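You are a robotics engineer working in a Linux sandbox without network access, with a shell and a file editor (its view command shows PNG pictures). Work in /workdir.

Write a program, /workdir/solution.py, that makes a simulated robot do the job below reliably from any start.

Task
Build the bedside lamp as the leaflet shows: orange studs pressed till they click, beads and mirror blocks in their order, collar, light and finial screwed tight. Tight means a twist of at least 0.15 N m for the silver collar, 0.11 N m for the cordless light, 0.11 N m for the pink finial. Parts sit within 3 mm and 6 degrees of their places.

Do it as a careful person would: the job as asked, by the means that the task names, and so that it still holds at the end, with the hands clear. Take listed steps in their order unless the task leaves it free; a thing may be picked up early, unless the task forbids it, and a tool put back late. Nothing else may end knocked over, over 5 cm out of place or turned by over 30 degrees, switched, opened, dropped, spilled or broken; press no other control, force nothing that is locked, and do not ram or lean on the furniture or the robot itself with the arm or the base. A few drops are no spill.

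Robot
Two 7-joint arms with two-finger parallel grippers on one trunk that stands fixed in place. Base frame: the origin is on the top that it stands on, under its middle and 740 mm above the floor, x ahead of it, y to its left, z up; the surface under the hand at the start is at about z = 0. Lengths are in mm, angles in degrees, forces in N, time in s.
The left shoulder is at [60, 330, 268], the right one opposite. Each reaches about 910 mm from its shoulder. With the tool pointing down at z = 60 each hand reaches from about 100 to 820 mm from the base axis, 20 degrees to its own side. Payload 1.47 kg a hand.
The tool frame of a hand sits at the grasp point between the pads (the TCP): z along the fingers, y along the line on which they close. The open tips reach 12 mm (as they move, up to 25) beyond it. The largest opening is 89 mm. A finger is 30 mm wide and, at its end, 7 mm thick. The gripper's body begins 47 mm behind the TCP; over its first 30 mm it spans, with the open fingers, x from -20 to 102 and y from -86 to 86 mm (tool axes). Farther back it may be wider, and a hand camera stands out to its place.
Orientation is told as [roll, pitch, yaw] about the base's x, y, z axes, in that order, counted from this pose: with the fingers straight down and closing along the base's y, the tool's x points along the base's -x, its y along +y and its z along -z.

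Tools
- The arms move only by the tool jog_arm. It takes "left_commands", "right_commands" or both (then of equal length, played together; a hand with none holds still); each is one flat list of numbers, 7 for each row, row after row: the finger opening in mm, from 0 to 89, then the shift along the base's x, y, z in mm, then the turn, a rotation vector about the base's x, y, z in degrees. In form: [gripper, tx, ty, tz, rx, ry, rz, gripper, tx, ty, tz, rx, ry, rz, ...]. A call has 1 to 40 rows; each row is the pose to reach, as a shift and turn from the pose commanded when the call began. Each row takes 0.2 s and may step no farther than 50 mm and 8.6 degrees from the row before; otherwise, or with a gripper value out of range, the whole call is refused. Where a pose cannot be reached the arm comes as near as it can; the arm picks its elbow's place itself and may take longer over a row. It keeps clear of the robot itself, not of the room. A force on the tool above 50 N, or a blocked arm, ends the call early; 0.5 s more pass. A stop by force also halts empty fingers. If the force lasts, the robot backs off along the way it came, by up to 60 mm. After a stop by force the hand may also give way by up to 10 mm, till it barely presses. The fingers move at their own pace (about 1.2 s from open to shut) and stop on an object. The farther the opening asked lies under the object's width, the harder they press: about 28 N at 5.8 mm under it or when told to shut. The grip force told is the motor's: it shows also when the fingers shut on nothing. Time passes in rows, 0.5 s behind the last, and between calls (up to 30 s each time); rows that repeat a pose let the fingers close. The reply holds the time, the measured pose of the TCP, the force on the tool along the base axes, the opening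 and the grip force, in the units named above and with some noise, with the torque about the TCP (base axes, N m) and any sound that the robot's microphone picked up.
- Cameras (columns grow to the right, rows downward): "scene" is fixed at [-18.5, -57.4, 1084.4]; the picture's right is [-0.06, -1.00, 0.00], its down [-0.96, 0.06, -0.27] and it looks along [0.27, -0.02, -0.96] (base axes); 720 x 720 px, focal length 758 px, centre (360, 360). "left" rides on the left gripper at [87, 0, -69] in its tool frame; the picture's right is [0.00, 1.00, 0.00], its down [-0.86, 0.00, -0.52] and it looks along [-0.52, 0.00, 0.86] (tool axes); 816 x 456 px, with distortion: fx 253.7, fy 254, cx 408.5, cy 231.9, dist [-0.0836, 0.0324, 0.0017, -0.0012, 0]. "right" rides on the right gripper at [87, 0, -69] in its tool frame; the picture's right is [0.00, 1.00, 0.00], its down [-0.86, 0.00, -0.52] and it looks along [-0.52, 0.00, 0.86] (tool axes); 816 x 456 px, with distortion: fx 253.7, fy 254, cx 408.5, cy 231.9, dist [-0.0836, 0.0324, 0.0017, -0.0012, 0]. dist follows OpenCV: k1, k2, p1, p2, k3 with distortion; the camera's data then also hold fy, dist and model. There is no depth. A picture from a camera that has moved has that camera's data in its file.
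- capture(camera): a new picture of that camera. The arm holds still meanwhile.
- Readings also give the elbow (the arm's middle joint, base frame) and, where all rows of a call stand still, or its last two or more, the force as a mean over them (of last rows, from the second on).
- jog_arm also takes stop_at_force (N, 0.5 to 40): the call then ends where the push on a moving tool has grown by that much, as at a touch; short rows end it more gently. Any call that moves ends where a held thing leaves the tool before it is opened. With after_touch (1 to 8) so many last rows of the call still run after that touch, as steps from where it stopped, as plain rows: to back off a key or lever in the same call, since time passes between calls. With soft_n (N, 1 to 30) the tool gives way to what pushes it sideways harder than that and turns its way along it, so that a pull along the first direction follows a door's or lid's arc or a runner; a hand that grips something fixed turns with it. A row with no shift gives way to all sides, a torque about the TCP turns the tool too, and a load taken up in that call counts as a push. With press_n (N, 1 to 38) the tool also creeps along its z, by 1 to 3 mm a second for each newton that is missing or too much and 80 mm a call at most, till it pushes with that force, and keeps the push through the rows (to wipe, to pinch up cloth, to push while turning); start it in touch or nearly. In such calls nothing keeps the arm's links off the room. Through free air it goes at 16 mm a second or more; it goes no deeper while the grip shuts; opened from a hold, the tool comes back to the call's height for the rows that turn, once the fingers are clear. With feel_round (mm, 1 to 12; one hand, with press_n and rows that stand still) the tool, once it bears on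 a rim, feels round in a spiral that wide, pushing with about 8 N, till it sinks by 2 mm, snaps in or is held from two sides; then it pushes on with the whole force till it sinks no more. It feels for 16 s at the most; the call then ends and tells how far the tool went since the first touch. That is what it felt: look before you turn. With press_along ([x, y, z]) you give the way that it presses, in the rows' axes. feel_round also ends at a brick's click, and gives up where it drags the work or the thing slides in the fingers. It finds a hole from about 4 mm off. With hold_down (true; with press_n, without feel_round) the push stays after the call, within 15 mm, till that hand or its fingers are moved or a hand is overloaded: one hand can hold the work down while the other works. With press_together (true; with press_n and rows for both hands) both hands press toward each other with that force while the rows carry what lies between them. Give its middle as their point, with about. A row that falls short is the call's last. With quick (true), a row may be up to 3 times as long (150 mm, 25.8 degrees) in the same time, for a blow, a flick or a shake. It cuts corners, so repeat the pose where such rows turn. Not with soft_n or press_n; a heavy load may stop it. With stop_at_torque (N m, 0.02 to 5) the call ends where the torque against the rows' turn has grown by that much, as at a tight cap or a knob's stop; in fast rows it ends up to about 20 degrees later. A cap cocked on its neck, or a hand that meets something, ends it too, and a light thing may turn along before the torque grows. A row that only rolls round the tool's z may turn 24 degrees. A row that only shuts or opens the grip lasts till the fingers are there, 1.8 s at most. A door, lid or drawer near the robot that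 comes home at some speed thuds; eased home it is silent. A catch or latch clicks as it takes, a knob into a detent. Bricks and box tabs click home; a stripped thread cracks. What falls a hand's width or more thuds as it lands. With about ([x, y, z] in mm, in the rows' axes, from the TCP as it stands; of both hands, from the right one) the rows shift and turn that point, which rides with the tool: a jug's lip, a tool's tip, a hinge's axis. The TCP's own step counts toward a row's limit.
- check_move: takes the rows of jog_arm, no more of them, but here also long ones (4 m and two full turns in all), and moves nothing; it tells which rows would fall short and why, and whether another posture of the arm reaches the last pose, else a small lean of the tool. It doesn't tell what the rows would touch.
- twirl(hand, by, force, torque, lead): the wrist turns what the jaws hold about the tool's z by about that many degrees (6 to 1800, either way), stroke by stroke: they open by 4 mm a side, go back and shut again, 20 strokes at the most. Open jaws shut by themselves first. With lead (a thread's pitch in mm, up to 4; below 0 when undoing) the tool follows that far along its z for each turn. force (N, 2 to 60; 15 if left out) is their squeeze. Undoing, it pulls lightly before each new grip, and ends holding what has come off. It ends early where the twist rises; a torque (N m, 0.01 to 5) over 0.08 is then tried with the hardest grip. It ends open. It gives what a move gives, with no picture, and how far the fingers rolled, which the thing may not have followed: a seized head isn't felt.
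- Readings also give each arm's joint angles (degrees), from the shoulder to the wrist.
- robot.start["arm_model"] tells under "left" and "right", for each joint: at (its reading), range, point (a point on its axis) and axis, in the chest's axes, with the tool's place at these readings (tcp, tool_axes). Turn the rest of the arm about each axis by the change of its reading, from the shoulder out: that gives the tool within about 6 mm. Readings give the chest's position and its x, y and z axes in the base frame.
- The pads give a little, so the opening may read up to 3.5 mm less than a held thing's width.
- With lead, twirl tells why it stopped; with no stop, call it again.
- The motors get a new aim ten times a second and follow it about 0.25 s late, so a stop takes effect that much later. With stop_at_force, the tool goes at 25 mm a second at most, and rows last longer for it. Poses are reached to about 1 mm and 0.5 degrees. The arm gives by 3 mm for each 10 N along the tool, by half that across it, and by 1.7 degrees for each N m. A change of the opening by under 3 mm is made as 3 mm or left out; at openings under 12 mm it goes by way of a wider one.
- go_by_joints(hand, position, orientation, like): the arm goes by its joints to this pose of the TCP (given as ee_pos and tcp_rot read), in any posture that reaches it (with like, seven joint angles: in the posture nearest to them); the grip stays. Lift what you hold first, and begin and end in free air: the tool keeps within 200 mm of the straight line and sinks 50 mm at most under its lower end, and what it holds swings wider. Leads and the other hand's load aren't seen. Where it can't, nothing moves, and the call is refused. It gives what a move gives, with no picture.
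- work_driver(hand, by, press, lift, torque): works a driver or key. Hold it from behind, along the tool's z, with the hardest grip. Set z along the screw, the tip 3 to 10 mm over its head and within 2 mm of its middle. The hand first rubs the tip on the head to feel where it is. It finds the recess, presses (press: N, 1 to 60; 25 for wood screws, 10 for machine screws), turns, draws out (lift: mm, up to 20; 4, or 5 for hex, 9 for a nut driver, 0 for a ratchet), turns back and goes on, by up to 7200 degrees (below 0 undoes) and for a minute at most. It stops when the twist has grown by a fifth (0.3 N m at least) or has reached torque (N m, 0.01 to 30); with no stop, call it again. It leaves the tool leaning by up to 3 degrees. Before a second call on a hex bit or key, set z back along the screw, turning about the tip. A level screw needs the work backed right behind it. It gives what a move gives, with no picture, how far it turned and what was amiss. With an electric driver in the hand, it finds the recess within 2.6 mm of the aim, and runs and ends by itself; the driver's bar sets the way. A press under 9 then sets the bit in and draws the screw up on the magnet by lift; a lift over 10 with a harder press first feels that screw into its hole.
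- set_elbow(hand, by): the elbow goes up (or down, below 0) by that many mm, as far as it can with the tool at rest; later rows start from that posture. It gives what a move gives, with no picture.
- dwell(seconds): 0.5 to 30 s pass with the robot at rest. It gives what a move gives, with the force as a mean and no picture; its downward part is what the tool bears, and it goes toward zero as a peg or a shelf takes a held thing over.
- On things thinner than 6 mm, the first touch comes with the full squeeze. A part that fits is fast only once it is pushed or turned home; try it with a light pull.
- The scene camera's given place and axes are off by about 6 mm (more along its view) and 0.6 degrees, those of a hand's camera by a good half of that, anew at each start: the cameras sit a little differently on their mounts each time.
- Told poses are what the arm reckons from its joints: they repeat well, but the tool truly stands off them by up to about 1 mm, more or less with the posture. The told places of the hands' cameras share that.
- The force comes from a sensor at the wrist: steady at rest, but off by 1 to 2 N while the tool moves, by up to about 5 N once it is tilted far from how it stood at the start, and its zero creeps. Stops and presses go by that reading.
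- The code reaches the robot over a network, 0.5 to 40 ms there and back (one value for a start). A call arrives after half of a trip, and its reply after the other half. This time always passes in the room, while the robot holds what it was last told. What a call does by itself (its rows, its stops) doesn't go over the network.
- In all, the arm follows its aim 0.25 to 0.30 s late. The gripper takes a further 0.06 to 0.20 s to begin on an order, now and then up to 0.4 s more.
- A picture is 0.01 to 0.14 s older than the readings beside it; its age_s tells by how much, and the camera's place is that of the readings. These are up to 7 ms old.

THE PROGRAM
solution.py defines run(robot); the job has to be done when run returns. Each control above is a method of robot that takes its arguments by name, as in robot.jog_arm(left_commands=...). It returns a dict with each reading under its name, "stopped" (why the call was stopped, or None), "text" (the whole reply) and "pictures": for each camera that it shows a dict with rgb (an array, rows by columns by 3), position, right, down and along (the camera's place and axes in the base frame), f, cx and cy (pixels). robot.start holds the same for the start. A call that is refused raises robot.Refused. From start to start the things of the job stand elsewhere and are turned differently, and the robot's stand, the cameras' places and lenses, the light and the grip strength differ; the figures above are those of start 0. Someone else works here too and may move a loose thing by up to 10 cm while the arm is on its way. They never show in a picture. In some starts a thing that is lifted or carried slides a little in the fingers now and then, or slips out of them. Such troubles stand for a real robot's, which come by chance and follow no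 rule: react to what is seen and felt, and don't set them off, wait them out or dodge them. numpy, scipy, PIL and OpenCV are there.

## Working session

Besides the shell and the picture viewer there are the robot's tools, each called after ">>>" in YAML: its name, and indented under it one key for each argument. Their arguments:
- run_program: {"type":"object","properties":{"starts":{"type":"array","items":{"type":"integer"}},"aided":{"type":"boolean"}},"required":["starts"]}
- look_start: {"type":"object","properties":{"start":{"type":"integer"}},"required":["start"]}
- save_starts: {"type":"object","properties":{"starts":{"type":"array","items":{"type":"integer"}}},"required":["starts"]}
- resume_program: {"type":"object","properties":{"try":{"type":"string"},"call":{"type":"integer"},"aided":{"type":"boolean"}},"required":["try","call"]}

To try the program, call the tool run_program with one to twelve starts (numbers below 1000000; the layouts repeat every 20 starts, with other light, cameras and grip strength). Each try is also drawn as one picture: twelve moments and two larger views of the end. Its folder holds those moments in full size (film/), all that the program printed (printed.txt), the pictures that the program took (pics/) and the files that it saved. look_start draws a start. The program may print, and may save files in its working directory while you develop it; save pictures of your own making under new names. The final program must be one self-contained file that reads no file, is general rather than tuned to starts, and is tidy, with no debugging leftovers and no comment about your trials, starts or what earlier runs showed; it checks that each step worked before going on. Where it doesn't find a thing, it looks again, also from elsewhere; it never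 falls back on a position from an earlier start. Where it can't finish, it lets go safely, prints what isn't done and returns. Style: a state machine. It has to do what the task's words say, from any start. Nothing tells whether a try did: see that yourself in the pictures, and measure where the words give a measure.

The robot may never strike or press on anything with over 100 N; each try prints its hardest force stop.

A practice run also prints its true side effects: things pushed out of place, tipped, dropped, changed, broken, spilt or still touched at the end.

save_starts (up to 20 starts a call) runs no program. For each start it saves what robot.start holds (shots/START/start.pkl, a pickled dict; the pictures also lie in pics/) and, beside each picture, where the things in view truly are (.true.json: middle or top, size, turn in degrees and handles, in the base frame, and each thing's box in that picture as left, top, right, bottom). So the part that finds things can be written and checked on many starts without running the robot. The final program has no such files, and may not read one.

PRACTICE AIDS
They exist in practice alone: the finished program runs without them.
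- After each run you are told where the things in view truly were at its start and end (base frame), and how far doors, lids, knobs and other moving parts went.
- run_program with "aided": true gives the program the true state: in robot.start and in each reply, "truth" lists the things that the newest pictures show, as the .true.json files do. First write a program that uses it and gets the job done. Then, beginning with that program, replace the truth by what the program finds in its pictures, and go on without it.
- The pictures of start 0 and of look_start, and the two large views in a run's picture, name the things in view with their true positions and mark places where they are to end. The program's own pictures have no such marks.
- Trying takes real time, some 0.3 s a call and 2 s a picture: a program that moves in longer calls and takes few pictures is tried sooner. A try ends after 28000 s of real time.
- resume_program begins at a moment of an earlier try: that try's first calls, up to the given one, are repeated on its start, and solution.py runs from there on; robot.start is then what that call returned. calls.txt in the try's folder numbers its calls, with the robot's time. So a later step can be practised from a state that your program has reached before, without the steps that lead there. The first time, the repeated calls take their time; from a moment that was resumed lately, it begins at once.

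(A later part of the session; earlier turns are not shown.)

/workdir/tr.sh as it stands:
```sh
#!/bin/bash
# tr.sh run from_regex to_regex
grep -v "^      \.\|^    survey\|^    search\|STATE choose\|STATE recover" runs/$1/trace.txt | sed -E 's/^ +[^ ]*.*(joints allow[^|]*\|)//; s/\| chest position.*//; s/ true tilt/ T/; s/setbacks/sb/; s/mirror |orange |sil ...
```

>>> run_program:
  starts: [80,81,82,83,84,85,86,87,88,89,90,91]
  aided: true

```text
start 80: the program ran to its end; ended at 1371 s after 646 calls; force stops 0; side effects: none; picture: runs/021_start80/film.png
truly, at the start (base frame, mm): lamp base middle [392.0, -53.0, 93.0], turned -45.0 degrees; black bead middle [271.0, 321.0, 17.0], turned -154.0 degrees; mirror block middle [439.0, 188.0, 24.0], turned -124.0 degrees; pink bead middle [218.0, -6.0, 17.0], turned 21.0 degrees; mirror block middle [324.0, 130.0, 24.0], turned 0.0 degrees; blue bead middle [182.0, -154.0, 13.0], turned -90.0 degrees; mirror block middle [390.0, 95.0, 24.0], turned 177.0 degrees; black bead middle [403.0, 266.0, 17.0], turned -40.0 degrees; lamp shade middle [391.0, -424.0, 51.0], turned -146.0 degrees; orange gem stud middle [282.0, -274.0, 19.0], turned 90.0 degrees; orange gem stud middle [173.0, 20.0, 9.0], turned 34.0 degrees; orange gem stud middle [296.0, 23.0, 19.0], turned -5.0 degrees; orange gem stud middle [358.0, -184.0, 19.0], turned -32.0 degrees; silver collar middle [217.0, -451.0, 22.0], turned 150.0 degrees; cordless light middle [472.0, -186.0, 31.0], turned 170.0 degrees; pink finial middle [369.0, 185.0, 21.0], turned -119.0 degrees
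truly, at the end (base frame, mm): lamp base middle [391.0, -51.0, 93.0], turned -44.0 degrees; black bead middle [390.0, -51.0, 161.0], turned 125.0 degrees; mirror block middle [391.0, -51.0, 141.0], turned -134.0 degrees; pink bead middle [391.0, -51.0, 79.0], turned 106.0 degrees; mirror block middle [391.0, -51.0, 100.0], turned -46.0 degrees; blue bead middle [391.0, -52.0, 120.0], turned 152.0 degrees; mirror block middle [391.0, -51.0, 59.0], turned -44.0 degrees; black bead middle [391.0, -52.0, 38.0], turned -64.0 degrees; lamp shade middle [391.0, -51.0, 210.0], turned -112.0 degrees; orange gem stud middle [442.0, -50.0, 41.0], turned 9.0 degrees; orange gem stud middle [392.0, -102.0, 41.0], turned 89.0 degrees; orange gem stud middle [390.0, 0.0, 41.0], turned -126.0 degrees; orange gem stud middle [340.0, -52.0, 41.0], turned -35.0 degrees; cordless light middle [391.0, -51.0, 221.0], turned -26.0 degrees; pink finial middle [391.0, -51.0, 262.0], turned -135.0 degrees
The lamp is built.
real time 5091 pictures 130

start 81: the program ran to its end; ended at 1363 s after 656 calls; force stops 0; side effects: none; picture: runs/021_start81/film.png
truly, at the start (base frame, mm): lamp base middle [366.0, 56.0, 93.0], turned -92.0 degrees; black bead middle [70.0, 59.0, 7.0], turned 154.0 degrees; mirror block middle [290.0, 403.0, 24.0], turned -88.0 degrees; pink bead middle [160.0, 227.0, 17.0], turned 61.0 degrees; mirror block middle [304.0, 334.0, 24.0], turned -14.0 degrees; blue bead middle [190.0, -26.0, 17.0], turned -1.0 degrees; mirror block middle [345.0, 138.0, 24.0], turned -178.0 degrees; black bead middle [347.0, 233.0, 17.0], turned 3.0 degrees; lamp shade middle [317.0, -318.0, 51.0], turned 129.0 degrees; orange gem stud middle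 [207.0, -149.0, 19.0], turned 32.0 degrees; orange gem stud middle [155.0, -181.0, 19.0], turned 21.0 degrees; orange gem stud middle [194.0, 38.0, 19.0], turned -131.0 degrees; orange gem stud middle [352.0, -103.0, 19.0], turned 15.0 degrees; silver collar middle [442.0, -152.0, 22.0], turned 115.0 degrees; cordless light middle [428.0, -40.0, 31.0], turned -106.0 degrees; pink finial middle [294.0, 248.0, 21.0], turned 21.0 degrees
truly, at the end (base frame, mm): lamp base middle [366.0, 55.0, 93.0], turned -91.0 degrees; black bead middle [366.0, 55.0, 161.0], turned 87.0 degrees; mirror block middle [366.0, 56.0, 141.0], turned -92.0 degrees; pink bead middle [366.0, 56.0, 79.0], turned 60.0 degrees; mirror block middle [366.0, 55.0, 100.0], turned 88.0 degrees; blue bead middle [365.0, 56.0, 120.0], turned 32.0 degrees; mirror block middle [365.0, 56.0, 59.0], turned -1.0 degrees; black bead middle [366.0, 55.0, 38.0], turned -4.0 degrees; lamp shade middle [365.0, 55.0, 210.0], turned 174.0 degrees; orange gem stud middle [331.0, 92.0, 41.0], turned -11.0 degrees; orange gem stud middle [401.0, 18.0, 41.0], turned -43.0 degrees; orange gem stud middle [329.0, 20.0, 41.0], turned 141.0 degrees; orange gem stud middle [403.0, 90.0, 41.0], turned -20.0 degrees; silver collar middle [366.0, 55.0, 180.0], turned -61.0 degrees; cordless light middle [366.0, 55.0, 221.0], turned 120.0 degrees; pink finial middle [366.0, 55.0, 262.0], turned 10.0 degrees
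Step 2: the orange stud is not where it was.
The lamp is built.
real time 5038 pictures 129

start 82: the program ran to its end; ended at 1437 s after 688 calls; force stops 0; side effects: none; picture: runs/021_start82/film.png
truly, at the start (base frame, mm): lamp base middle [395.0, -30.0, 93.0], turned 149.0 degrees; black bead middle [283.0, -61.0, 17.0], turned 131.0 degrees; mirror block middle [370.0, 259.0, 24.0], turned 45.0 degrees; pink bead middle [184.0, 259.0, 14.0], turned 76.0 degrees; mirror block middle [474.0, 298.0, 24.0], turned 40.0 degrees; blue bead middle [250.0, 15.0, 17.0], turned 93.0 degrees; mirror block middle [367.0, 114.0, 24.0], turned -60.0 degrees; black bead middle [308.0, 355.0, 17.0], turned 130.0 degrees; lamp shade middle [395.0, -285.0, 51.0], turned -90.0 degrees; orange gem stud middle [168.0, 82.0, 9.0], turned 119.0 degrees; orange gem stud middle [142.0, -22.0, 9.0], turned 107.0 degrees; orange gem stud middle [267.0, -309.0, 19.0], turned -56.0 degrees; orange gem stud middle [497.0, -280.0, 19.0], turned 25.0 degrees; silver collar middle [365.0, -384.0, 22.0], turned -51.0 degrees; cordless light middle [376.0, -139.0, 31.0], turned 119.0 degrees; pink finial middle [495.0, 62.0, 21.0], turned -159.0 degrees
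truly, at the end (base frame, mm): lamp base middle [394.0, -31.0, 93.0], turned 149.0 degrees; black bead middle [394.0, -32.0, 39.0], turned 121.0 degrees; mirror block middle [394.0, -31.0, 100.0], turned -121.0 degrees; pink bead middle [394.0, -31.0, 79.0], turned -164.0 degrees; mirror block middle [394.0, -31.0, 141.0], turned -31.0 degrees; blue bead middle [394.0, -31.0, 120.0], turned 72.0 degrees; mirror block middle [394.0, -31.0, 59.0], turned 149.0 degrees; black bead middle [394.0, -32.0, 161.0], turned 84.0 degrees; lamp shade middle [395.0, -31.0, 210.0], turned -73.0 degrees; orange gem stud middle [382.0, 18.0, 41.0], turned 63.0 degrees; orange gem stud middle [345.0, -44.0, 41.0], turned 110.0 degrees; orange gem stud middle [406.0, -81.0, 41.0], turned 19.0 degrees; orange gem stud middle [443.0, -19.0, 41.0], turned -172.0 degrees; cordless light middle [394.0, -31.0, 221.0], turned -91.0 degrees; pink finial middle [394.0, -31.0, 262.0], turned -35.0 degrees
Step 12: the silver collar is not where it was.
Step 13: the right hand did not get through.
The lamp is built.
real time 5495 pictures 135

start 83: the program ran to its end; ended at 1523 s after 777 calls; force stops 0; side effects: none; picture: runs/021_start83/film.png
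truly, at the start (base frame, mm): lamp base middle [393.0, 17.0, 93.0], turned 12.0 degrees; black bead middle [55.0, 74.0, 7.0], turned 170.0 degrees; mirror block middle [407.0, 354.0, 24.0], turned -69.0 degrees; pink bead middle [201.0, 31.0, 17.0], turned -9.0 degrees; mirror block middle [493.0, 190.0, 24.0], turned 60.0 degrees; blue bead middle [218.0, 112.0, 17.0], turned 67.0 degrees; mirror block middle [310.0, 156.0, 24.0], turned 99.0 degrees; black bead middle [458.0, 275.0, 17.0], turned 116.0 degrees; lamp shade middle [242.0, -359.0, 51.0], turned -8.0 degrees; orange gem stud middle [161.0, -256.0, 9.0], turned 12.0 degrees; orange gem stud middle [241.0, -71.0, 19.0], turned 75.0 degrees; orange gem stud middle [168.0, -116.0, 8.0], turned -59.0 degrees; orange gem stud middle [412.0, -152.0, 19.0], turned -91.0 degrees; silver collar middle [375.0, -110.0, 22.0], turned 81.0 degrees; cordless light middle [472.0, -124.0, 31.0], turned 70.0 degrees; pink finial middle [485.0, -14.0, 21.0], turned 136.0 degrees
truly, at the end (base frame, mm): lamp base middle [391.0, 16.0, 93.0], turned 12.0 degrees; black bead middle [391.0, 16.0, 161.0], turned 67.0 degrees; mirror block middle [391.0, 16.0, 141.0], turned 102.0 degrees; pink bead middle [391.0, 16.0, 79.0], turned -23.0 degrees; mirror block middle [391.0, 17.0, 100.0], turned -80.0 degrees; blue bead middle [392.0, 17.0, 120.0], turned 14.0 degrees; mirror block middle [391.0, 16.0, 59.0], turned 12.0 degrees; black bead middle [391.0, 16.0, 38.0], turned 53.0 degrees; lamp shade middle [392.0, 16.0, 210.0], turned 34.0 degrees; orange gem stud middle [434.0, -11.0, 41.0], turned 92.0 degrees; orange gem stud middle [419.0, 59.0, 41.0], turned 38.0 degrees; orange gem stud middle [363.0, -26.0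, 41.0], turned -170.0 degrees; orange gem stud middle [349.0, 44.0, 41.0], turned -121.0 degrees; silver collar middle [391.0, 16.0, 180.0], turned 46.0 degrees; cordless light middle [391.0, 16.0, 221.0], turned -86.0 degrees; pink finial middle [391.0, 16.0, 262.0], turned 8.0 degrees
Step 10: the mirror block has slid in the fingers.
Step 13: the cordless light slipped out of the fingers.
The lamp is built.
real time 5091 pictures 152

start 84: the program ran to its end; ended at 1402 s after 678 calls; force stops 0; side effects: none; picture: runs/021_start84/film.png
truly, at the start (base frame, mm): lamp base middle [317.0, -78.0, 93.0], turned 167.0 degrees; black bead middle [238.0, 43.0, 17.0], turned -131.0 degrees; mirror block middle [362.0, 113.0, 24.0], turned -27.0 degrees; pink bead middle [98.0, -77.0, 7.0], turned -10.0 degrees; mirror block middle [312.0, 22.0, 24.0], turned 38.0 degrees; blue bead middle [92.0, 127.0, 7.0], turned 54.0 degrees; mirror block middle [438.0, -125.0, 24.0], turned -108.0 degrees; black bead middle [423.0, -37.0, 17.0], turned 29.0 degrees; lamp shade middle [369.0, -432.0, 51.0], turned -140.0 degrees; orange gem stud middle [122.0, -137.0, 9.0], turned 13.0 degrees; orange gem stud middle [142.0, -11.0, 19.0], turned 24.0 degrees; orange gem stud middle [163.0, -109.0, 19.0], turned 37.0 degrees; orange gem stud middle [372.0, -277.0, 19.0], turned 34.0 degrees; silver collar middle [370.0, -186.0, 22.0], turned -133.0 degrees; cordless light middle [429.0, -193.0, 31.0], turned 7.0 degrees; pink finial middle [344.0, 219.0, 21.0], turned -153.0 degrees
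truly, at the end (base frame, mm): lamp base middle [317.0, -78.0, 93.0], turned 168.0 degrees; black bead middle [317.0, -78.0, 161.0], turned -119.0 degrees; mirror block middle [317.0, -79.0, 100.0], turned -14.0 degrees; pink bead middle [316.0, -78.0, 79.0], turned -34.0 degrees; mirror block middle [316.0, -78.0, 59.0], turned -102.0 degrees; blue bead middle [317.0, -78.0, 120.0], turned 52.0 degrees; mirror block middle [317.0, -78.0, 141.0], turned -12.0 degrees; black bead middle [317.0, -78.0, 38.0], turned -32.0 degrees; lamp shade middle [317.0, -78.0, 210.0], turned -78.0 degrees; orange gem stud middle [345.0, -121.0, 41.0], turned 81.0 degrees; orange gem stud middle [289.0, -36.0, 41.0], turned -14.0 degrees; orange gem stud middle [274.0, -106.0, 41.0], turned 106.0 degrees; orange gem stud middle [360.0, -50.0, 41.0], turned -154.0 degrees; cordless light middle [317.0, -78.0, 221.0], turned 18.0 degrees; pink finial middle [317.0, -78.0, 262.0], turned 160.0 degrees
Step 1: the orange stud has slid in the fingers.
Step 8: the mirror block stands askew.
The lamp is built.
real time 4969 pictures 128

start 85: the program ran to its end; ended at 1263 s after 718 calls; force stops 0; side effects: ml finial is still touched; picture: runs/021_start85/film.png
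truly, at the start (base frame, mm): lamp base middle [323.0, 43.0, 93.0], turned -175.0 degrees; mirror block middle [469.0, 47.0, 24.0], turned 77.0 degrees; pink bead middle [254.0, 369.0, 17.0], turned 57.0 degrees; mirror block middle [339.0, 174.0, 24.0], turned -43.0 degrees; blue bead middle [273.0, 220.0, 17.0], turned 74.0 degrees; mirror block middle [480.0, 228.0, 24.0], turned 117.0 degrees; black bead middle [473.0, 294.0, 17.0], turned -26.0 degrees; lamp shade middle [361.0, -241.0, 51.0], turned -97.0 degrees; orange gem stud middle [249.0, 121.0, 19.0], turned -154.0 degrees; orange gem stud middle [174.0, -182.0, 9.0], turned 46.0 degrees; orange gem stud middle [195.0, -137.0, 19.0], turned 45.0 degrees; orange gem stud middle [439.0, -142.0, 19.0], turned -158.0 degrees; silver collar middle [454.0, -96.0, 22.0], turned -68.0 degrees; cordless light middle [334.0, -359.0, 31.0], turned 128.0 degrees; pink finial middle [408.0, 301.0, 21.0], turned 54.0 degrees; leaflet middle [627.0, 45.0, 133.0], turned -90.0 degrees
truly, at the end (base frame, mm): lamp base middle [322.0, 42.0, 93.0], turned -177.0 degrees; black bead middle [322.0, 42.0, 39.0], turned 120.0 degrees; mirror block middle [322.0, 42.0, 100.0], turned -177.0 degrees; pink bead middle [322.0, 42.0, 79.0], turned 128.0 degrees; mirror block middle [323.0, 42.0, 59.0], turned -86.0 degrees; blue bead middle [322.0, 42.0, 120.0], turned 68.0 degrees; mirror block middle [322.0, 42.0, 141.0], turned -177.0 degrees; black bead middle [323.0, 42.0, 161.0], turned -91.0 degrees; lamp shade middle [332.0, 49.0, 184.0], turned -71.0 degrees; orange gem stud middle [356.0, 80.0, 41.0], turned -6.0 degrees; orange gem stud middle [360.0, 8.0, 41.0], turned 31.0 degrees; orange gem stud middle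 [288.0, 4.0, 41.0], turned 135.0 degrees; orange gem stud middle [284.0, 76.0, 41.0], turned 150.0 degrees; cordless light middle [322.0, 42.0, 221.0], turned -124.0 degrees; pink finial middle [323.0, 42.0, 298.0], turned -8.0 degrees; grey project board middle [352.0, 22.0, 13.0], turned -90.0 degrees
Step 14: the lamp shade slipped out of the fingers.
Step 14: the lamp shade does not show in its place.
Step 14: the left hand did not get through.
Step 15: the lamp is not where it was.
Step 15: 'NoneType' object has no attribute 'foot'.
Step 15: 'NoneType' object has no attribute 'foot'.
Step 15: 'NoneType' object has no attribute 'foot'.
Step 15: 'NoneType' object has no attribute 'foot'.
Step 15: 'NoneType' object has no attribute 'foot'.
Step 15: 'NoneType' object has no attribute 'foot'.
Step 15: 'NoneType' object has no attribute 'foot'.
Step 15: 'NoneType' object has no attribute 'foot'.
Step 15: 'NoneType' object has no attribute 'foot'.
Step 15: 'NoneType' object has no attribute 'foot'.
Step 15: 'NoneType' object has no attribute 'foot'.
Step 15: 'NoneType' object has no attribute 'foot'.
Step 15: 'NoneType' object has no attribute 'foot'.
Step 15: 'NoneType' object has no attribute 'foot'.
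Not done: pink finial.
real time 4241 pictures 137

start 86: the program ran to its end; ended at 1625 s after 852 calls; force stops 0; side effects: none; picture: runs/021_start86/film.png
truly, at the start (base frame, mm): lamp base middle [265.0, -105.0, 93.0], turned -90.0 degrees; black bead middle [217.0, 2.0, 17.0], turned -147.0 degrees; mirror block middle [367.0, 30.0, 24.0], turned 14.0 degrees; pink bead middle [95.0, -174.0, 7.0], turned -8.0 degrees; mirror block middle [381.0, -104.0, 24.0], turned 152.0 degrees; blue bead middle [87.0, -14.0, 7.0], turned 148.0 degrees; mirror block middle [395.0, -173.0, 24.0], turned -177.0 degrees; black bead middle [351.0, 179.0, 17.0], turned 157.0 degrees; lamp shade middle [345.0, -385.0, 51.0], turned -90.0 degrees; orange gem stud middle [229.0, -383.0, 19.0], turned -24.0 degrees; orange gem stud middle [250.0, -343.0, 19.0], turned 101.0 degrees; orange gem stud middle [149.0, -267.0, 19.0], turned -6.0 degrees; orange gem stud middle [172.0, -453.0, 19.0], turned 6.0 degrees; silver collar middle [267.0, -480.0, 22.0], turned 143.0 degrees; cordless light middle [309.0, -261.0, 31.0], turned 14.0 degrees; pink finial middle [318.0, -184.0, 21.0], turned -149.0 degrees
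truly, at the end (base frame, mm): lamp base middle [261.0, -103.0, 93.0], turned -95.0 degrees; black bead middle [261.0, -103.0, 39.0], turned -104.0 degrees; mirror block middle [261.0, -103.0, 100.0], turned -5.0 degrees; pink bead middle [260.0, -103.0, 79.0], turned -53.0 degrees; mirror block middle [260.0, -103.0, 59.0], turned 175.0 degrees; blue bead middle [260.0, -103.0, 120.0], turned -145.0 degrees; mirror block middle [260.0, -103.0, 141.0], turned -95.0 degrees; black bead middle [261.0, -103.0, 161.0], turned 153.0 degrees; lamp shade middle [260.0, -104.0, 210.0], turned -36.0 degrees; orange gem stud middle [222.0, -136.0, 41.0], turned -94.0 degrees; orange gem stud middle [228.0, -64.0, 41.0], turned -8.0 degrees; orange gem stud middle [299.0, -70.0, 41.0], turned 4.0 degrees; orange gem stud middle [293.0, -142.0, 41.0], turned -42.0 degrees; cordless light middle [261.0, -103.0, 221.0], turned -88.0 degrees; pink finial middle [261.0, -103.0, 262.0], turned -75.0 degrees
Step 13: the cordless light is not where it was.
Step 13: the right hand did not get through.
Step 13: the right hand did not get through.
The lamp is built.
real time 5637 pictures 162

start 87: the program ran to its end; ended at 1301 s after 642 calls; force stops 0; side effects: none; picture: runs/021_start87/film.png
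truly, at the start (base frame, mm): lamp base middle [378.0, 78.0, 93.0], turned -56.0 degrees; black bead middle [219.0, 272.0, 17.0], turned -124.0 degrees; mirror block middle [357.0, 371.0, 24.0], turned 28.0 degrees; pink bead middle [206.0, 341.0, 17.0], turned -166.0 degrees; mirror block middle [402.0, 424.0, 24.0], turned -56.0 degrees; blue bead middle [119.0, 120.0, 7.0], turned -163.0 degrees; mirror block middle [373.0, 239.0, 24.0], turned -103.0 degrees; black bead middle [345.0, 306.0, 17.0], turned -25.0 degrees; lamp shade middle [450.0, -261.0, 51.0], turned -110.0 degrees; orange gem stud middle [284.0, 39.0, 19.0], turned -140.0 degrees; orange gem stud middle [309.0, -31.0, 19.0], turned 9.0 degrees; orange gem stud middle [303.0, -129.0, 19.0], turned 81.0 degrees; orange gem stud middle [273.0, -311.0, 19.0], turned -40.0 degrees; silver collar middle [322.0, -285.0, 22.0], turned 152.0 degrees; cordless light middle [481.0, -63.0, 31.0], turned -101.0 degrees; pink finial middle [500.0, 338.0, 21.0], turned 104.0 degrees
truly, at the end (base frame, mm): lamp base middle [377.0, 78.0, 93.0], turned -53.0 degrees; black bead middle [377.0, 78.0, 161.0], turned -140.0 degrees; mirror block middle [376.0, 78.0, 100.0], turned 128.0 degrees; pink bead middle [377.0, 77.0, 79.0], turned 112.0 degrees; mirror block middle [377.0, 77.0, 141.0], turned -144.0 degrees; blue bead middle [376.0, 77.0, 120.0], turned -123.0 degrees; mirror block middle [377.0, 77.0, 59.0], turned -143.0 degrees; black bead middle [377.0, 77.0, 38.0], turned -48.0 degrees; lamp shade middle [377.0, 77.0, 210.0], turned -82.0 degrees; orange gem stud middle [326.0, 85.0, 41.0], turned -129.0 degrees; orange gem stud middle [384.0, 128.0, 41.0], turned 21.0 degrees; orange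 gem stud middle [370.0, 27.0, 41.0], turned 80.0 degrees; orange gem stud middle [427.0, 70.0, 41.0], turned 102.0 degrees; cordless light middle [377.0, 78.0, 221.0], turned 157.0 degrees; pink finial middle [377.0, 78.0, 262.0], turned 72.0 degrees
The lamp is built.
real time 4665 pictures 130

start 88: the program ran to its end; ended at 1277 s after 621 calls; force stops 0; side effects: none; picture: runs/021_start88/film.png
truly, at the start (base frame, mm): lamp base middle [409.0, -20.0, 93.0], turned 43.0 degrees; black bead middle [93.0, 90.0, 7.0], turned 153.0 degrees; mirror block middle [374.0, 133.0, 24.0], turned 64.0 degrees; pink bead middle [266.0, 284.0, 17.0], turned -139.0 degrees; mirror block middle [335.0, 195.0, 24.0], turned -88.0 degrees; blue bead middle [237.0, -6.0, 17.0], turned 117.0 degrees; mirror block middle [384.0, 209.0, 24.0], turned -12.0 degrees; black bead middle [337.0, 253.0, 17.0], turned 86.0 degrees; lamp shade middle [362.0, -406.0, 51.0], turned -148.0 degrees; orange gem stud middle [152.0, 57.0, 9.0], turned -100.0 degrees; orange gem stud middle [173.0, -311.0, 9.0], turned -62.0 degrees; orange gem stud middle [157.0, -96.0, 9.0], turned 149.0 degrees; orange gem stud middle [243.0, -483.0, 19.0], turned -42.0 degrees; silver collar middle [491.0, -308.0, 22.0], turned 119.0 degrees; cordless light middle [381.0, -249.0, 31.0], turned 161.0 degrees; pink finial middle [475.0, -153.0, 21.0], turned 116.0 degrees
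truly, at the end (base frame, mm): lamp base middle [409.0, -20.0, 93.0], turned 43.0 degrees; black bead middle [410.0, -20.0, 161.0], turned -165.0 degrees; mirror block middle [409.0, -19.0, 59.0], turned -137.0 degrees; pink bead middle [409.0, -20.0, 79.0], turned -170.0 degrees; mirror block middle [409.0, -20.0, 141.0], turned -138.0 degrees; blue bead middle [408.0, -20.0, 120.0], turned 95.0 degrees; mirror block middle [408.0, -20.0, 100.0], turned 43.0 degrees; black bead middle [409.0, -20.0, 38.0], turned 53.0 degrees; lamp shade middle [409.0, -19.0, 210.0], turned -85.0 degrees; orange gem stud middle [411.0, 31.0, 41.0], turned 124.0 degrees; orange gem stud middle [407.0, -71.0, 41.0], turned -56.0 degrees; orange gem stud middle [358.0, -18.0, 41.0], turned 176.0 degrees; orange gem stud middle [460.0, -22.0, 41.0], turned 129.0 degrees; cordless light middle [409.0, -20.0, 221.0], turned 44.0 degrees; pink finial middle [409.0, -20.0, 262.0], turned 93.0 degrees
The lamp is built.
real time 4737 pictures 123

start 89: the program ran to its end; ended at 1383 s after 679 calls; force stops 0; side effects: none; picture: runs/021_start89/film.png
truly, at the start (base frame, mm): lamp base middle [310.0, -77.0, 93.0], turned -90.0 degrees; black bead middle [200.0, -141.0, 17.0], turned 142.0 degrees; mirror block middle [385.0, 165.0, 24.0], turned -58.0 degrees; pink bead middle [193.0, 1.0, 17.0], turned 158.0 degrees; mirror block middle [393.0, 43.0, 24.0], turned -118.0 degrees; blue bead middle [246.0, 289.0, 17.0], turned 132.0 degrees; mirror block middle [338.0, 7.0, 24.0], turned 36.0 degrees; black bead middle [447.0, 112.0, 17.0], turned 150.0 degrees; lamp shade middle [390.0, -452.0, 51.0], turned 55.0 degrees; orange gem stud middle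 [242.0, 27.0, 19.0], turned 143.0 degrees; orange gem stud middle [298.0, -156.0, 19.0], turned -48.0 degrees; orange gem stud middle [171.0, -297.0, 9.0], turned -157.0 degrees; orange gem stud middle [447.0, -322.0, 19.0], turned -62.0 degrees; silver collar middle [371.0, -224.0, 22.0], turned 171.0 degrees; cordless light middle [448.0, -190.0, 31.0], turned 49.0 degrees; pink finial middle [440.0, -137.0, 21.0], turned -176.0 degrees
truly, at the end (base frame, mm): lamp base middle [306.0, -75.0, 93.0], turned -89.0 degrees; black bead middle [306.0, -75.0, 38.0], turned 159.0 degrees; mirror block middle [306.0, -74.0, 141.0], turned -90.0 degrees; pink bead middle [305.0, -75.0, 79.0], turned 127.0 degrees; mirror block middle [306.0, -74.0, 100.0], turned -179.0 degrees; blue bead middle [305.0, -75.0, 120.0], turned -155.0 degrees; mirror block middle [306.0, -75.0, 59.0], turned 0.0 degrees; black bead middle [305.0, -75.0, 161.0], turned 150.0 degrees; lamp shade middle [306.0, -74.0, 210.0], turned 124.0 degrees; orange gem stud middle [341.0, -38.0, 41.0], turned -82.0 degrees; orange gem stud middle [269.0, -39.0, 41.0], turned -34.0 degrees; orange gem stud middle [270.0, -111.0, 41.0], turned -45.0 degrees; orange gem stud middle [342.0, -110.0, 41.0], turned 0.0 degrees; cordless light middle [306.0, -75.0, 221.0], turned -16.0 degrees; pink finial middle [306.0, -75.0, 262.0], turned -141.0 degrees
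The lamp is built.
real time 5019 pictures 132

start 90: the program ran to its end; ended at 1538 s after 805 calls; force stops 0; side effects: none; picture: runs/021_start90/film.png
truly, at the start (base frame, mm): lamp base middle [269.0, 36.0, 93.0], turned -109.0 degrees; black bead middle [56.0, 152.0, 7.0], turned 20.0 degrees; mirror block middle [384.0, -117.0, 24.0], turned -16.0 degrees; pink bead middle [2.0, 209.0, 7.0], turned 97.0 degrees; mirror block middle [272.0, 298.0, 24.0], turned 64.0 degrees; blue bead middle [86.0, 29.0, 7.0], turned 71.0 degrees; mirror block middle [293.0, 202.0, 24.0], turned 42.0 degrees; black bead middle [348.0, 141.0, 17.0], turned -112.0 degrees; lamp shade middle [321.0, -299.0, 51.0], turned 87.0 degrees; orange gem stud middle [230.0, -260.0, 19.0], turned -147.0 degrees; orange gem stud middle [128.0, -166.0, 9.0], turned 104.0 degrees; orange gem stud middle [115.0, -128.0, 9.0], turned 97.0 degrees; orange gem stud middle [271.0, -446.0, 19.0], turned -25.0 degrees; silver collar middle [282.0, -399.0, 22.0], turned 39.0 degrees; cordless light middle [348.0, -180.0, 31.0], turned 160.0 degrees; pink finial middle [339.0, 275.0, 21.0], turned 26.0 degrees
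truly, at the end (base frame, mm): lamp base middle [268.0, 36.0, 93.0], turned -108.0 degrees; black bead middle [268.0, 36.0, 161.0], turned -5.0 degrees; mirror block middle [268.0, 36.0, 100.0], turned -19.0 degrees; pink bead middle [268.0, 35.0, 79.0], turned -151.0 degrees; mirror block middle [268.0, 36.0, 141.0], turned 161.0 degrees; blue bead middle [268.0, 36.0, 120.0], turned 60.0 degrees; mirror block middle [268.0, 36.0, 59.0], turned 72.0 degrees; black bead middle [268.0, 36.0, 38.0], turned -135.0 degrees; lamp shade middle [268.0, 35.0, 210.0], turned 159.0 degrees; orange gem stud middle [291.0, -10.0, 41.0], turned 137.0 degrees; orange gem stud middle [222.0, 13.0, 41.0], turned 64.0 degrees; orange gem stud middle [313.0, 59.0, 41.0], turned 83.0 degrees; orange gem stud middle [245.0, 81.0, 41.0], turned -52.0 degrees; cordless light middle [268.0, 36.0, 221.0], turned 74.0 degrees; pink finial middle [268.0, 36.0, 262.0], turned -15.0 degrees
Step 1: the orange stud is not where it was.
Step 14: the lamp shade slipped out of the fingers.
The lamp is built.
real time 5362 pictures 151

start 91: the program ran to its end; ended at 1528 s after 760 calls; force stops 0; side effects: none; picture: runs/021_start91/film.png
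truly, at the start (base frame, mm): lamp base middle [314.0, 32.0, 93.0], turned 88.0 degrees; black bead middle [249.0, 349.0, 17.0], turned 116.0 degrees; mirror block middle [394.0, 334.0, 24.0], turned -148.0 degrees; pink bead middle [180.0, 189.0, 13.0], turned -101.0 degrees; mirror block middle [397.0, 236.0, 24.0], turned 46.0 degrees; blue bead middle [86.0, 192.0, 7.0], turned -118.0 degrees; mirror block middle [401.0, -34.0, 24.0], turned -180.0 degrees; black bead middle [471.0, 88.0, 17.0], turned -59.0 degrees; lamp shade middle [416.0, -370.0, 51.0], turned 4.0 degrees; orange gem stud middle [173.0, -225.0, 9.0], turned 2.0 degrees; orange gem stud middle [219.0, 13.0, 19.0], turned -104.0 degrees; orange gem stud middle [157.0, -29.0, 9.0], turned -64.0 degrees; orange gem stud middle [497.0, -224.0, 19.0], turned 115.0 degrees; silver collar middle [377.0, -170.0, 22.0], turned -135.0 degrees; cordless light middle [444.0, -92.0, 31.0], turned 118.0 degrees; pink finial middle [394.0, 102.0, 21.0], turned -4.0 degrees
truly, at the end (base frame, mm): lamp base middle [314.0, 32.0, 93.0], turned 88.0 degrees; black bead middle [314.0, 32.0, 161.0], turned 66.0 degrees; mirror block middle [315.0, 32.0, 141.0], turned 87.0 degrees; pink bead middle [314.0, 32.0, 79.0], turned 76.0 degrees; mirror block middle [314.0, 32.0, 100.0], turned -2.0 degrees; blue bead middle [315.0, 32.0, 120.0], turned -136.0 degrees; mirror block middle [314.0, 32.0, 59.0], turned 88.0 degrees; black bead middle [314.0, 33.0, 38.0], turned -70.0 degrees; lamp shade middle [315.0, 33.0, 210.0], turned 50.0 degrees; orange gem stud middle [349.0, -5.0, 41.0], turned 41.0 degrees; orange gem stud middle [280.0, 70.0, 41.0], turned -176.0 degrees; orange gem stud middle [277.0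, -2.0, 41.0], turned -96.0 degrees; orange gem stud middle [352.0, 67.0, 41.0], turned -100.0 degrees; cordless light middle [314.0, 32.0, 221.0], turned 80.0 degrees; pink finial middle [314.0, 32.0, 262.0], turned 10.0 degrees
Step 4: the orange stud is not where it was.
Step 15: the pink finial slipped out of the fingers.
The lamp is built.
real time 5200 pictures 151
```

```bash
cd /workdir; ./tr.sh 021_start85 200 | tail -120
```

```text
                      ^^^^^^^^^^^^^^
AttributeError: 'NoneType' object has no attribute 'foot'

SETBACK 'NoneType' object has no attribute 'foot'
STATE search 14 sb 11 t 4225 1260
CRASH Traceback (most recent call last):
  File "solution.py", line 1381, in run
    state = state()
  File "solution.py", line 1491, in search
    views = self.overview()
  File "solution.py", line 1440, in overview
    views.append(self.look_from(approaches))
                 ~~~~~~~~~~~~~~^^^^^^^^^^^^
  File "solution.py", line 1416, in look_from
    approach = self.enter(approaches)
  File "solution.py", line 1401, in enter
    self.arm.park()
    ~~~~~~~~~~~~~^^
  File "solution.py", line 1174, in park
    self.travel(self.home)
    ~~~~~~~~~~~^^^^^^^^^^^
  File "solution.py", line 1905, in travel
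    how=DROPS.pop(len(self.room.built),None) if self.load and self.load.kind is self.room.step.kind and apart(self.chain.pose(goal)[0],self.room.place.foot)<12 else None
                                                                                                                                       ^^^^^^^^^^^^^^^
  File "solution.py", line 743, in place
    return self.on_base(self.step.part)
           ~~~~~~~~~~~~^^^^^^^^^^^^^^^^
  File "solution.py", line 761, in on_base
    return part.moved(self.base.foot, self.base.frame)
                      ^^^^^^^^^^^^^^
AttributeError: 'NoneType' object has no attribute 'foot'

SETBACK 'NoneType' object has no attribute 'foot'
STATE search 14 sb 12 t 4227 1261
CRASH Traceback (most recent call last):
  File "solution.py", line 1381, in run
    state = state()
  File "solution.py", line 1491, in search
    views = self.overview()
  File "solution.py", line 1440, in overview
    views.append(self.look_from(approaches))
                 ~~~~~~~~~~~~~~^^^^^^^^^^^^
  File "solution.py", line 1416, in look_from
    approach = self.enter(approaches)
  File "solution.py", line 1401, in enter
    self.arm.park()
    ~~~~~~~~~~~~~^^
  File "solution.py", line 1174, in park
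    self.travel(self.home)
    ~~~~~~~~~~~^^^^^^^^^^^
  File "solution.py", line 1905, in travel
    how=DROPS.pop(len(self.room.built),None) if self.load and self.load.kind is self.room.step.kind and apart(self.chain.pose(goal)[0],self.room.place.foot)<12 else None
                                                                                                                                       ^^^^^^^^^^^^^^^
  File "solution.py", line 743, in place
    return self.on_base(self.step.part)
           ~~~~~~~~~~~~^^^^^^^^^^^^^^^^
  File "solution.py", line 761, in on_base
    return part.moved(self.base.foot, self.base.frame)
                      ^^^^^^^^^^^^^^
AttributeError: 'NoneType' object has no attribute 'foot'

SETBACK 'NoneType' object has no attribute 'foot'
STATE search 14 sb 13 t 4230 1262
CRASH Traceback (most recent call last):
  File "solution.py", line 1381, in run
    state = state()
  File "solution.py", line 1491, in search
    views = self.overview()
  File "solution.py", line 1440, in overview
    views.append(self.look_from(approaches))
                 ~~~~~~~~~~~~~~^^^^^^^^^^^^
  File "solution.py", line 1416, in look_from
    approach = self.enter(approaches)
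  File "solution.py", line 1401, in enter
    self.arm.park()
    ~~~~~~~~~~~~~^^
  File "solution.py", line 1174, in park
    self.travel(self.home)
    ~~~~~~~~~~~^^^^^^^^^^^
  File "solution.py", line 1905, in travel
    how=DROPS.pop(len(self.room.built),None) if self.load and self.load.kind is self.room.step.kind and apart(self.chain.pose(goal)[0],self.room.place.foot)<12 else None
                                                                                                                                       ^^^^^^^^^^^^^^^
  File "solution.py", line 743, in place
    return self.on_base(self.step.part)
           ~~~~~~~~~~~~^^^^^^^^^^^^^^^^
  File "solution.py", line 761, in on_base
    return part.moved(self.base.foot, self.base.frame)
                      ^^^^^^^^^^^^^^
AttributeError: 'NoneType' object has no attribute 'foot'

SETBACK 'NoneType' object has no attribute 'foot'
STATE search 14 sb 14 t 4233 1263
CRASH Traceback (most recent call last):
  File "solution.py", line 1381, in run
    state = state()
  File "solution.py", line 1491, in search
    views = self.overview()
  File "solution.py", line 1440, in overview
    views.append(self.look_from(approaches))
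                 ~~~~~~~~~~~~~~^^^^^^^^^^^^
  File "solution.py", line 1416, in look_from
    approach = self.enter(approaches)
  File "solution.py", line 1401, in enter
    self.arm.park()
    ~~~~~~~~~~~~~^^
  File "solution.py", line 1174, in park
    self.travel(self.home)
    ~~~~~~~~~~~^^^^^^^^^^^
  File "solution.py", line 1905, in travel
    how=DROPS.pop(len(self.room.built),None) if self.load and self.load.kind is self.room.step.kind and apart(self.chain.pose(goal)[0],self.room.place.foot)<12 else None
                                                                                                                                       ^^^^^^^^^^^^^^^
  File "solution.py", line 743, in place
    return self.on_base(self.step.part)
           ~~~~~~~~~~~~^^^^^^^^^^^^^^^^
  File "solution.py", line 761, in on_base
    return part.moved(self.base.foot, self.base.frame)
                      ^^^^^^^^^^^^^^
AttributeError: 'NoneType' object has no attribute 'foot'

SETBACK 'NoneType' object has no attribute 'foot'
```

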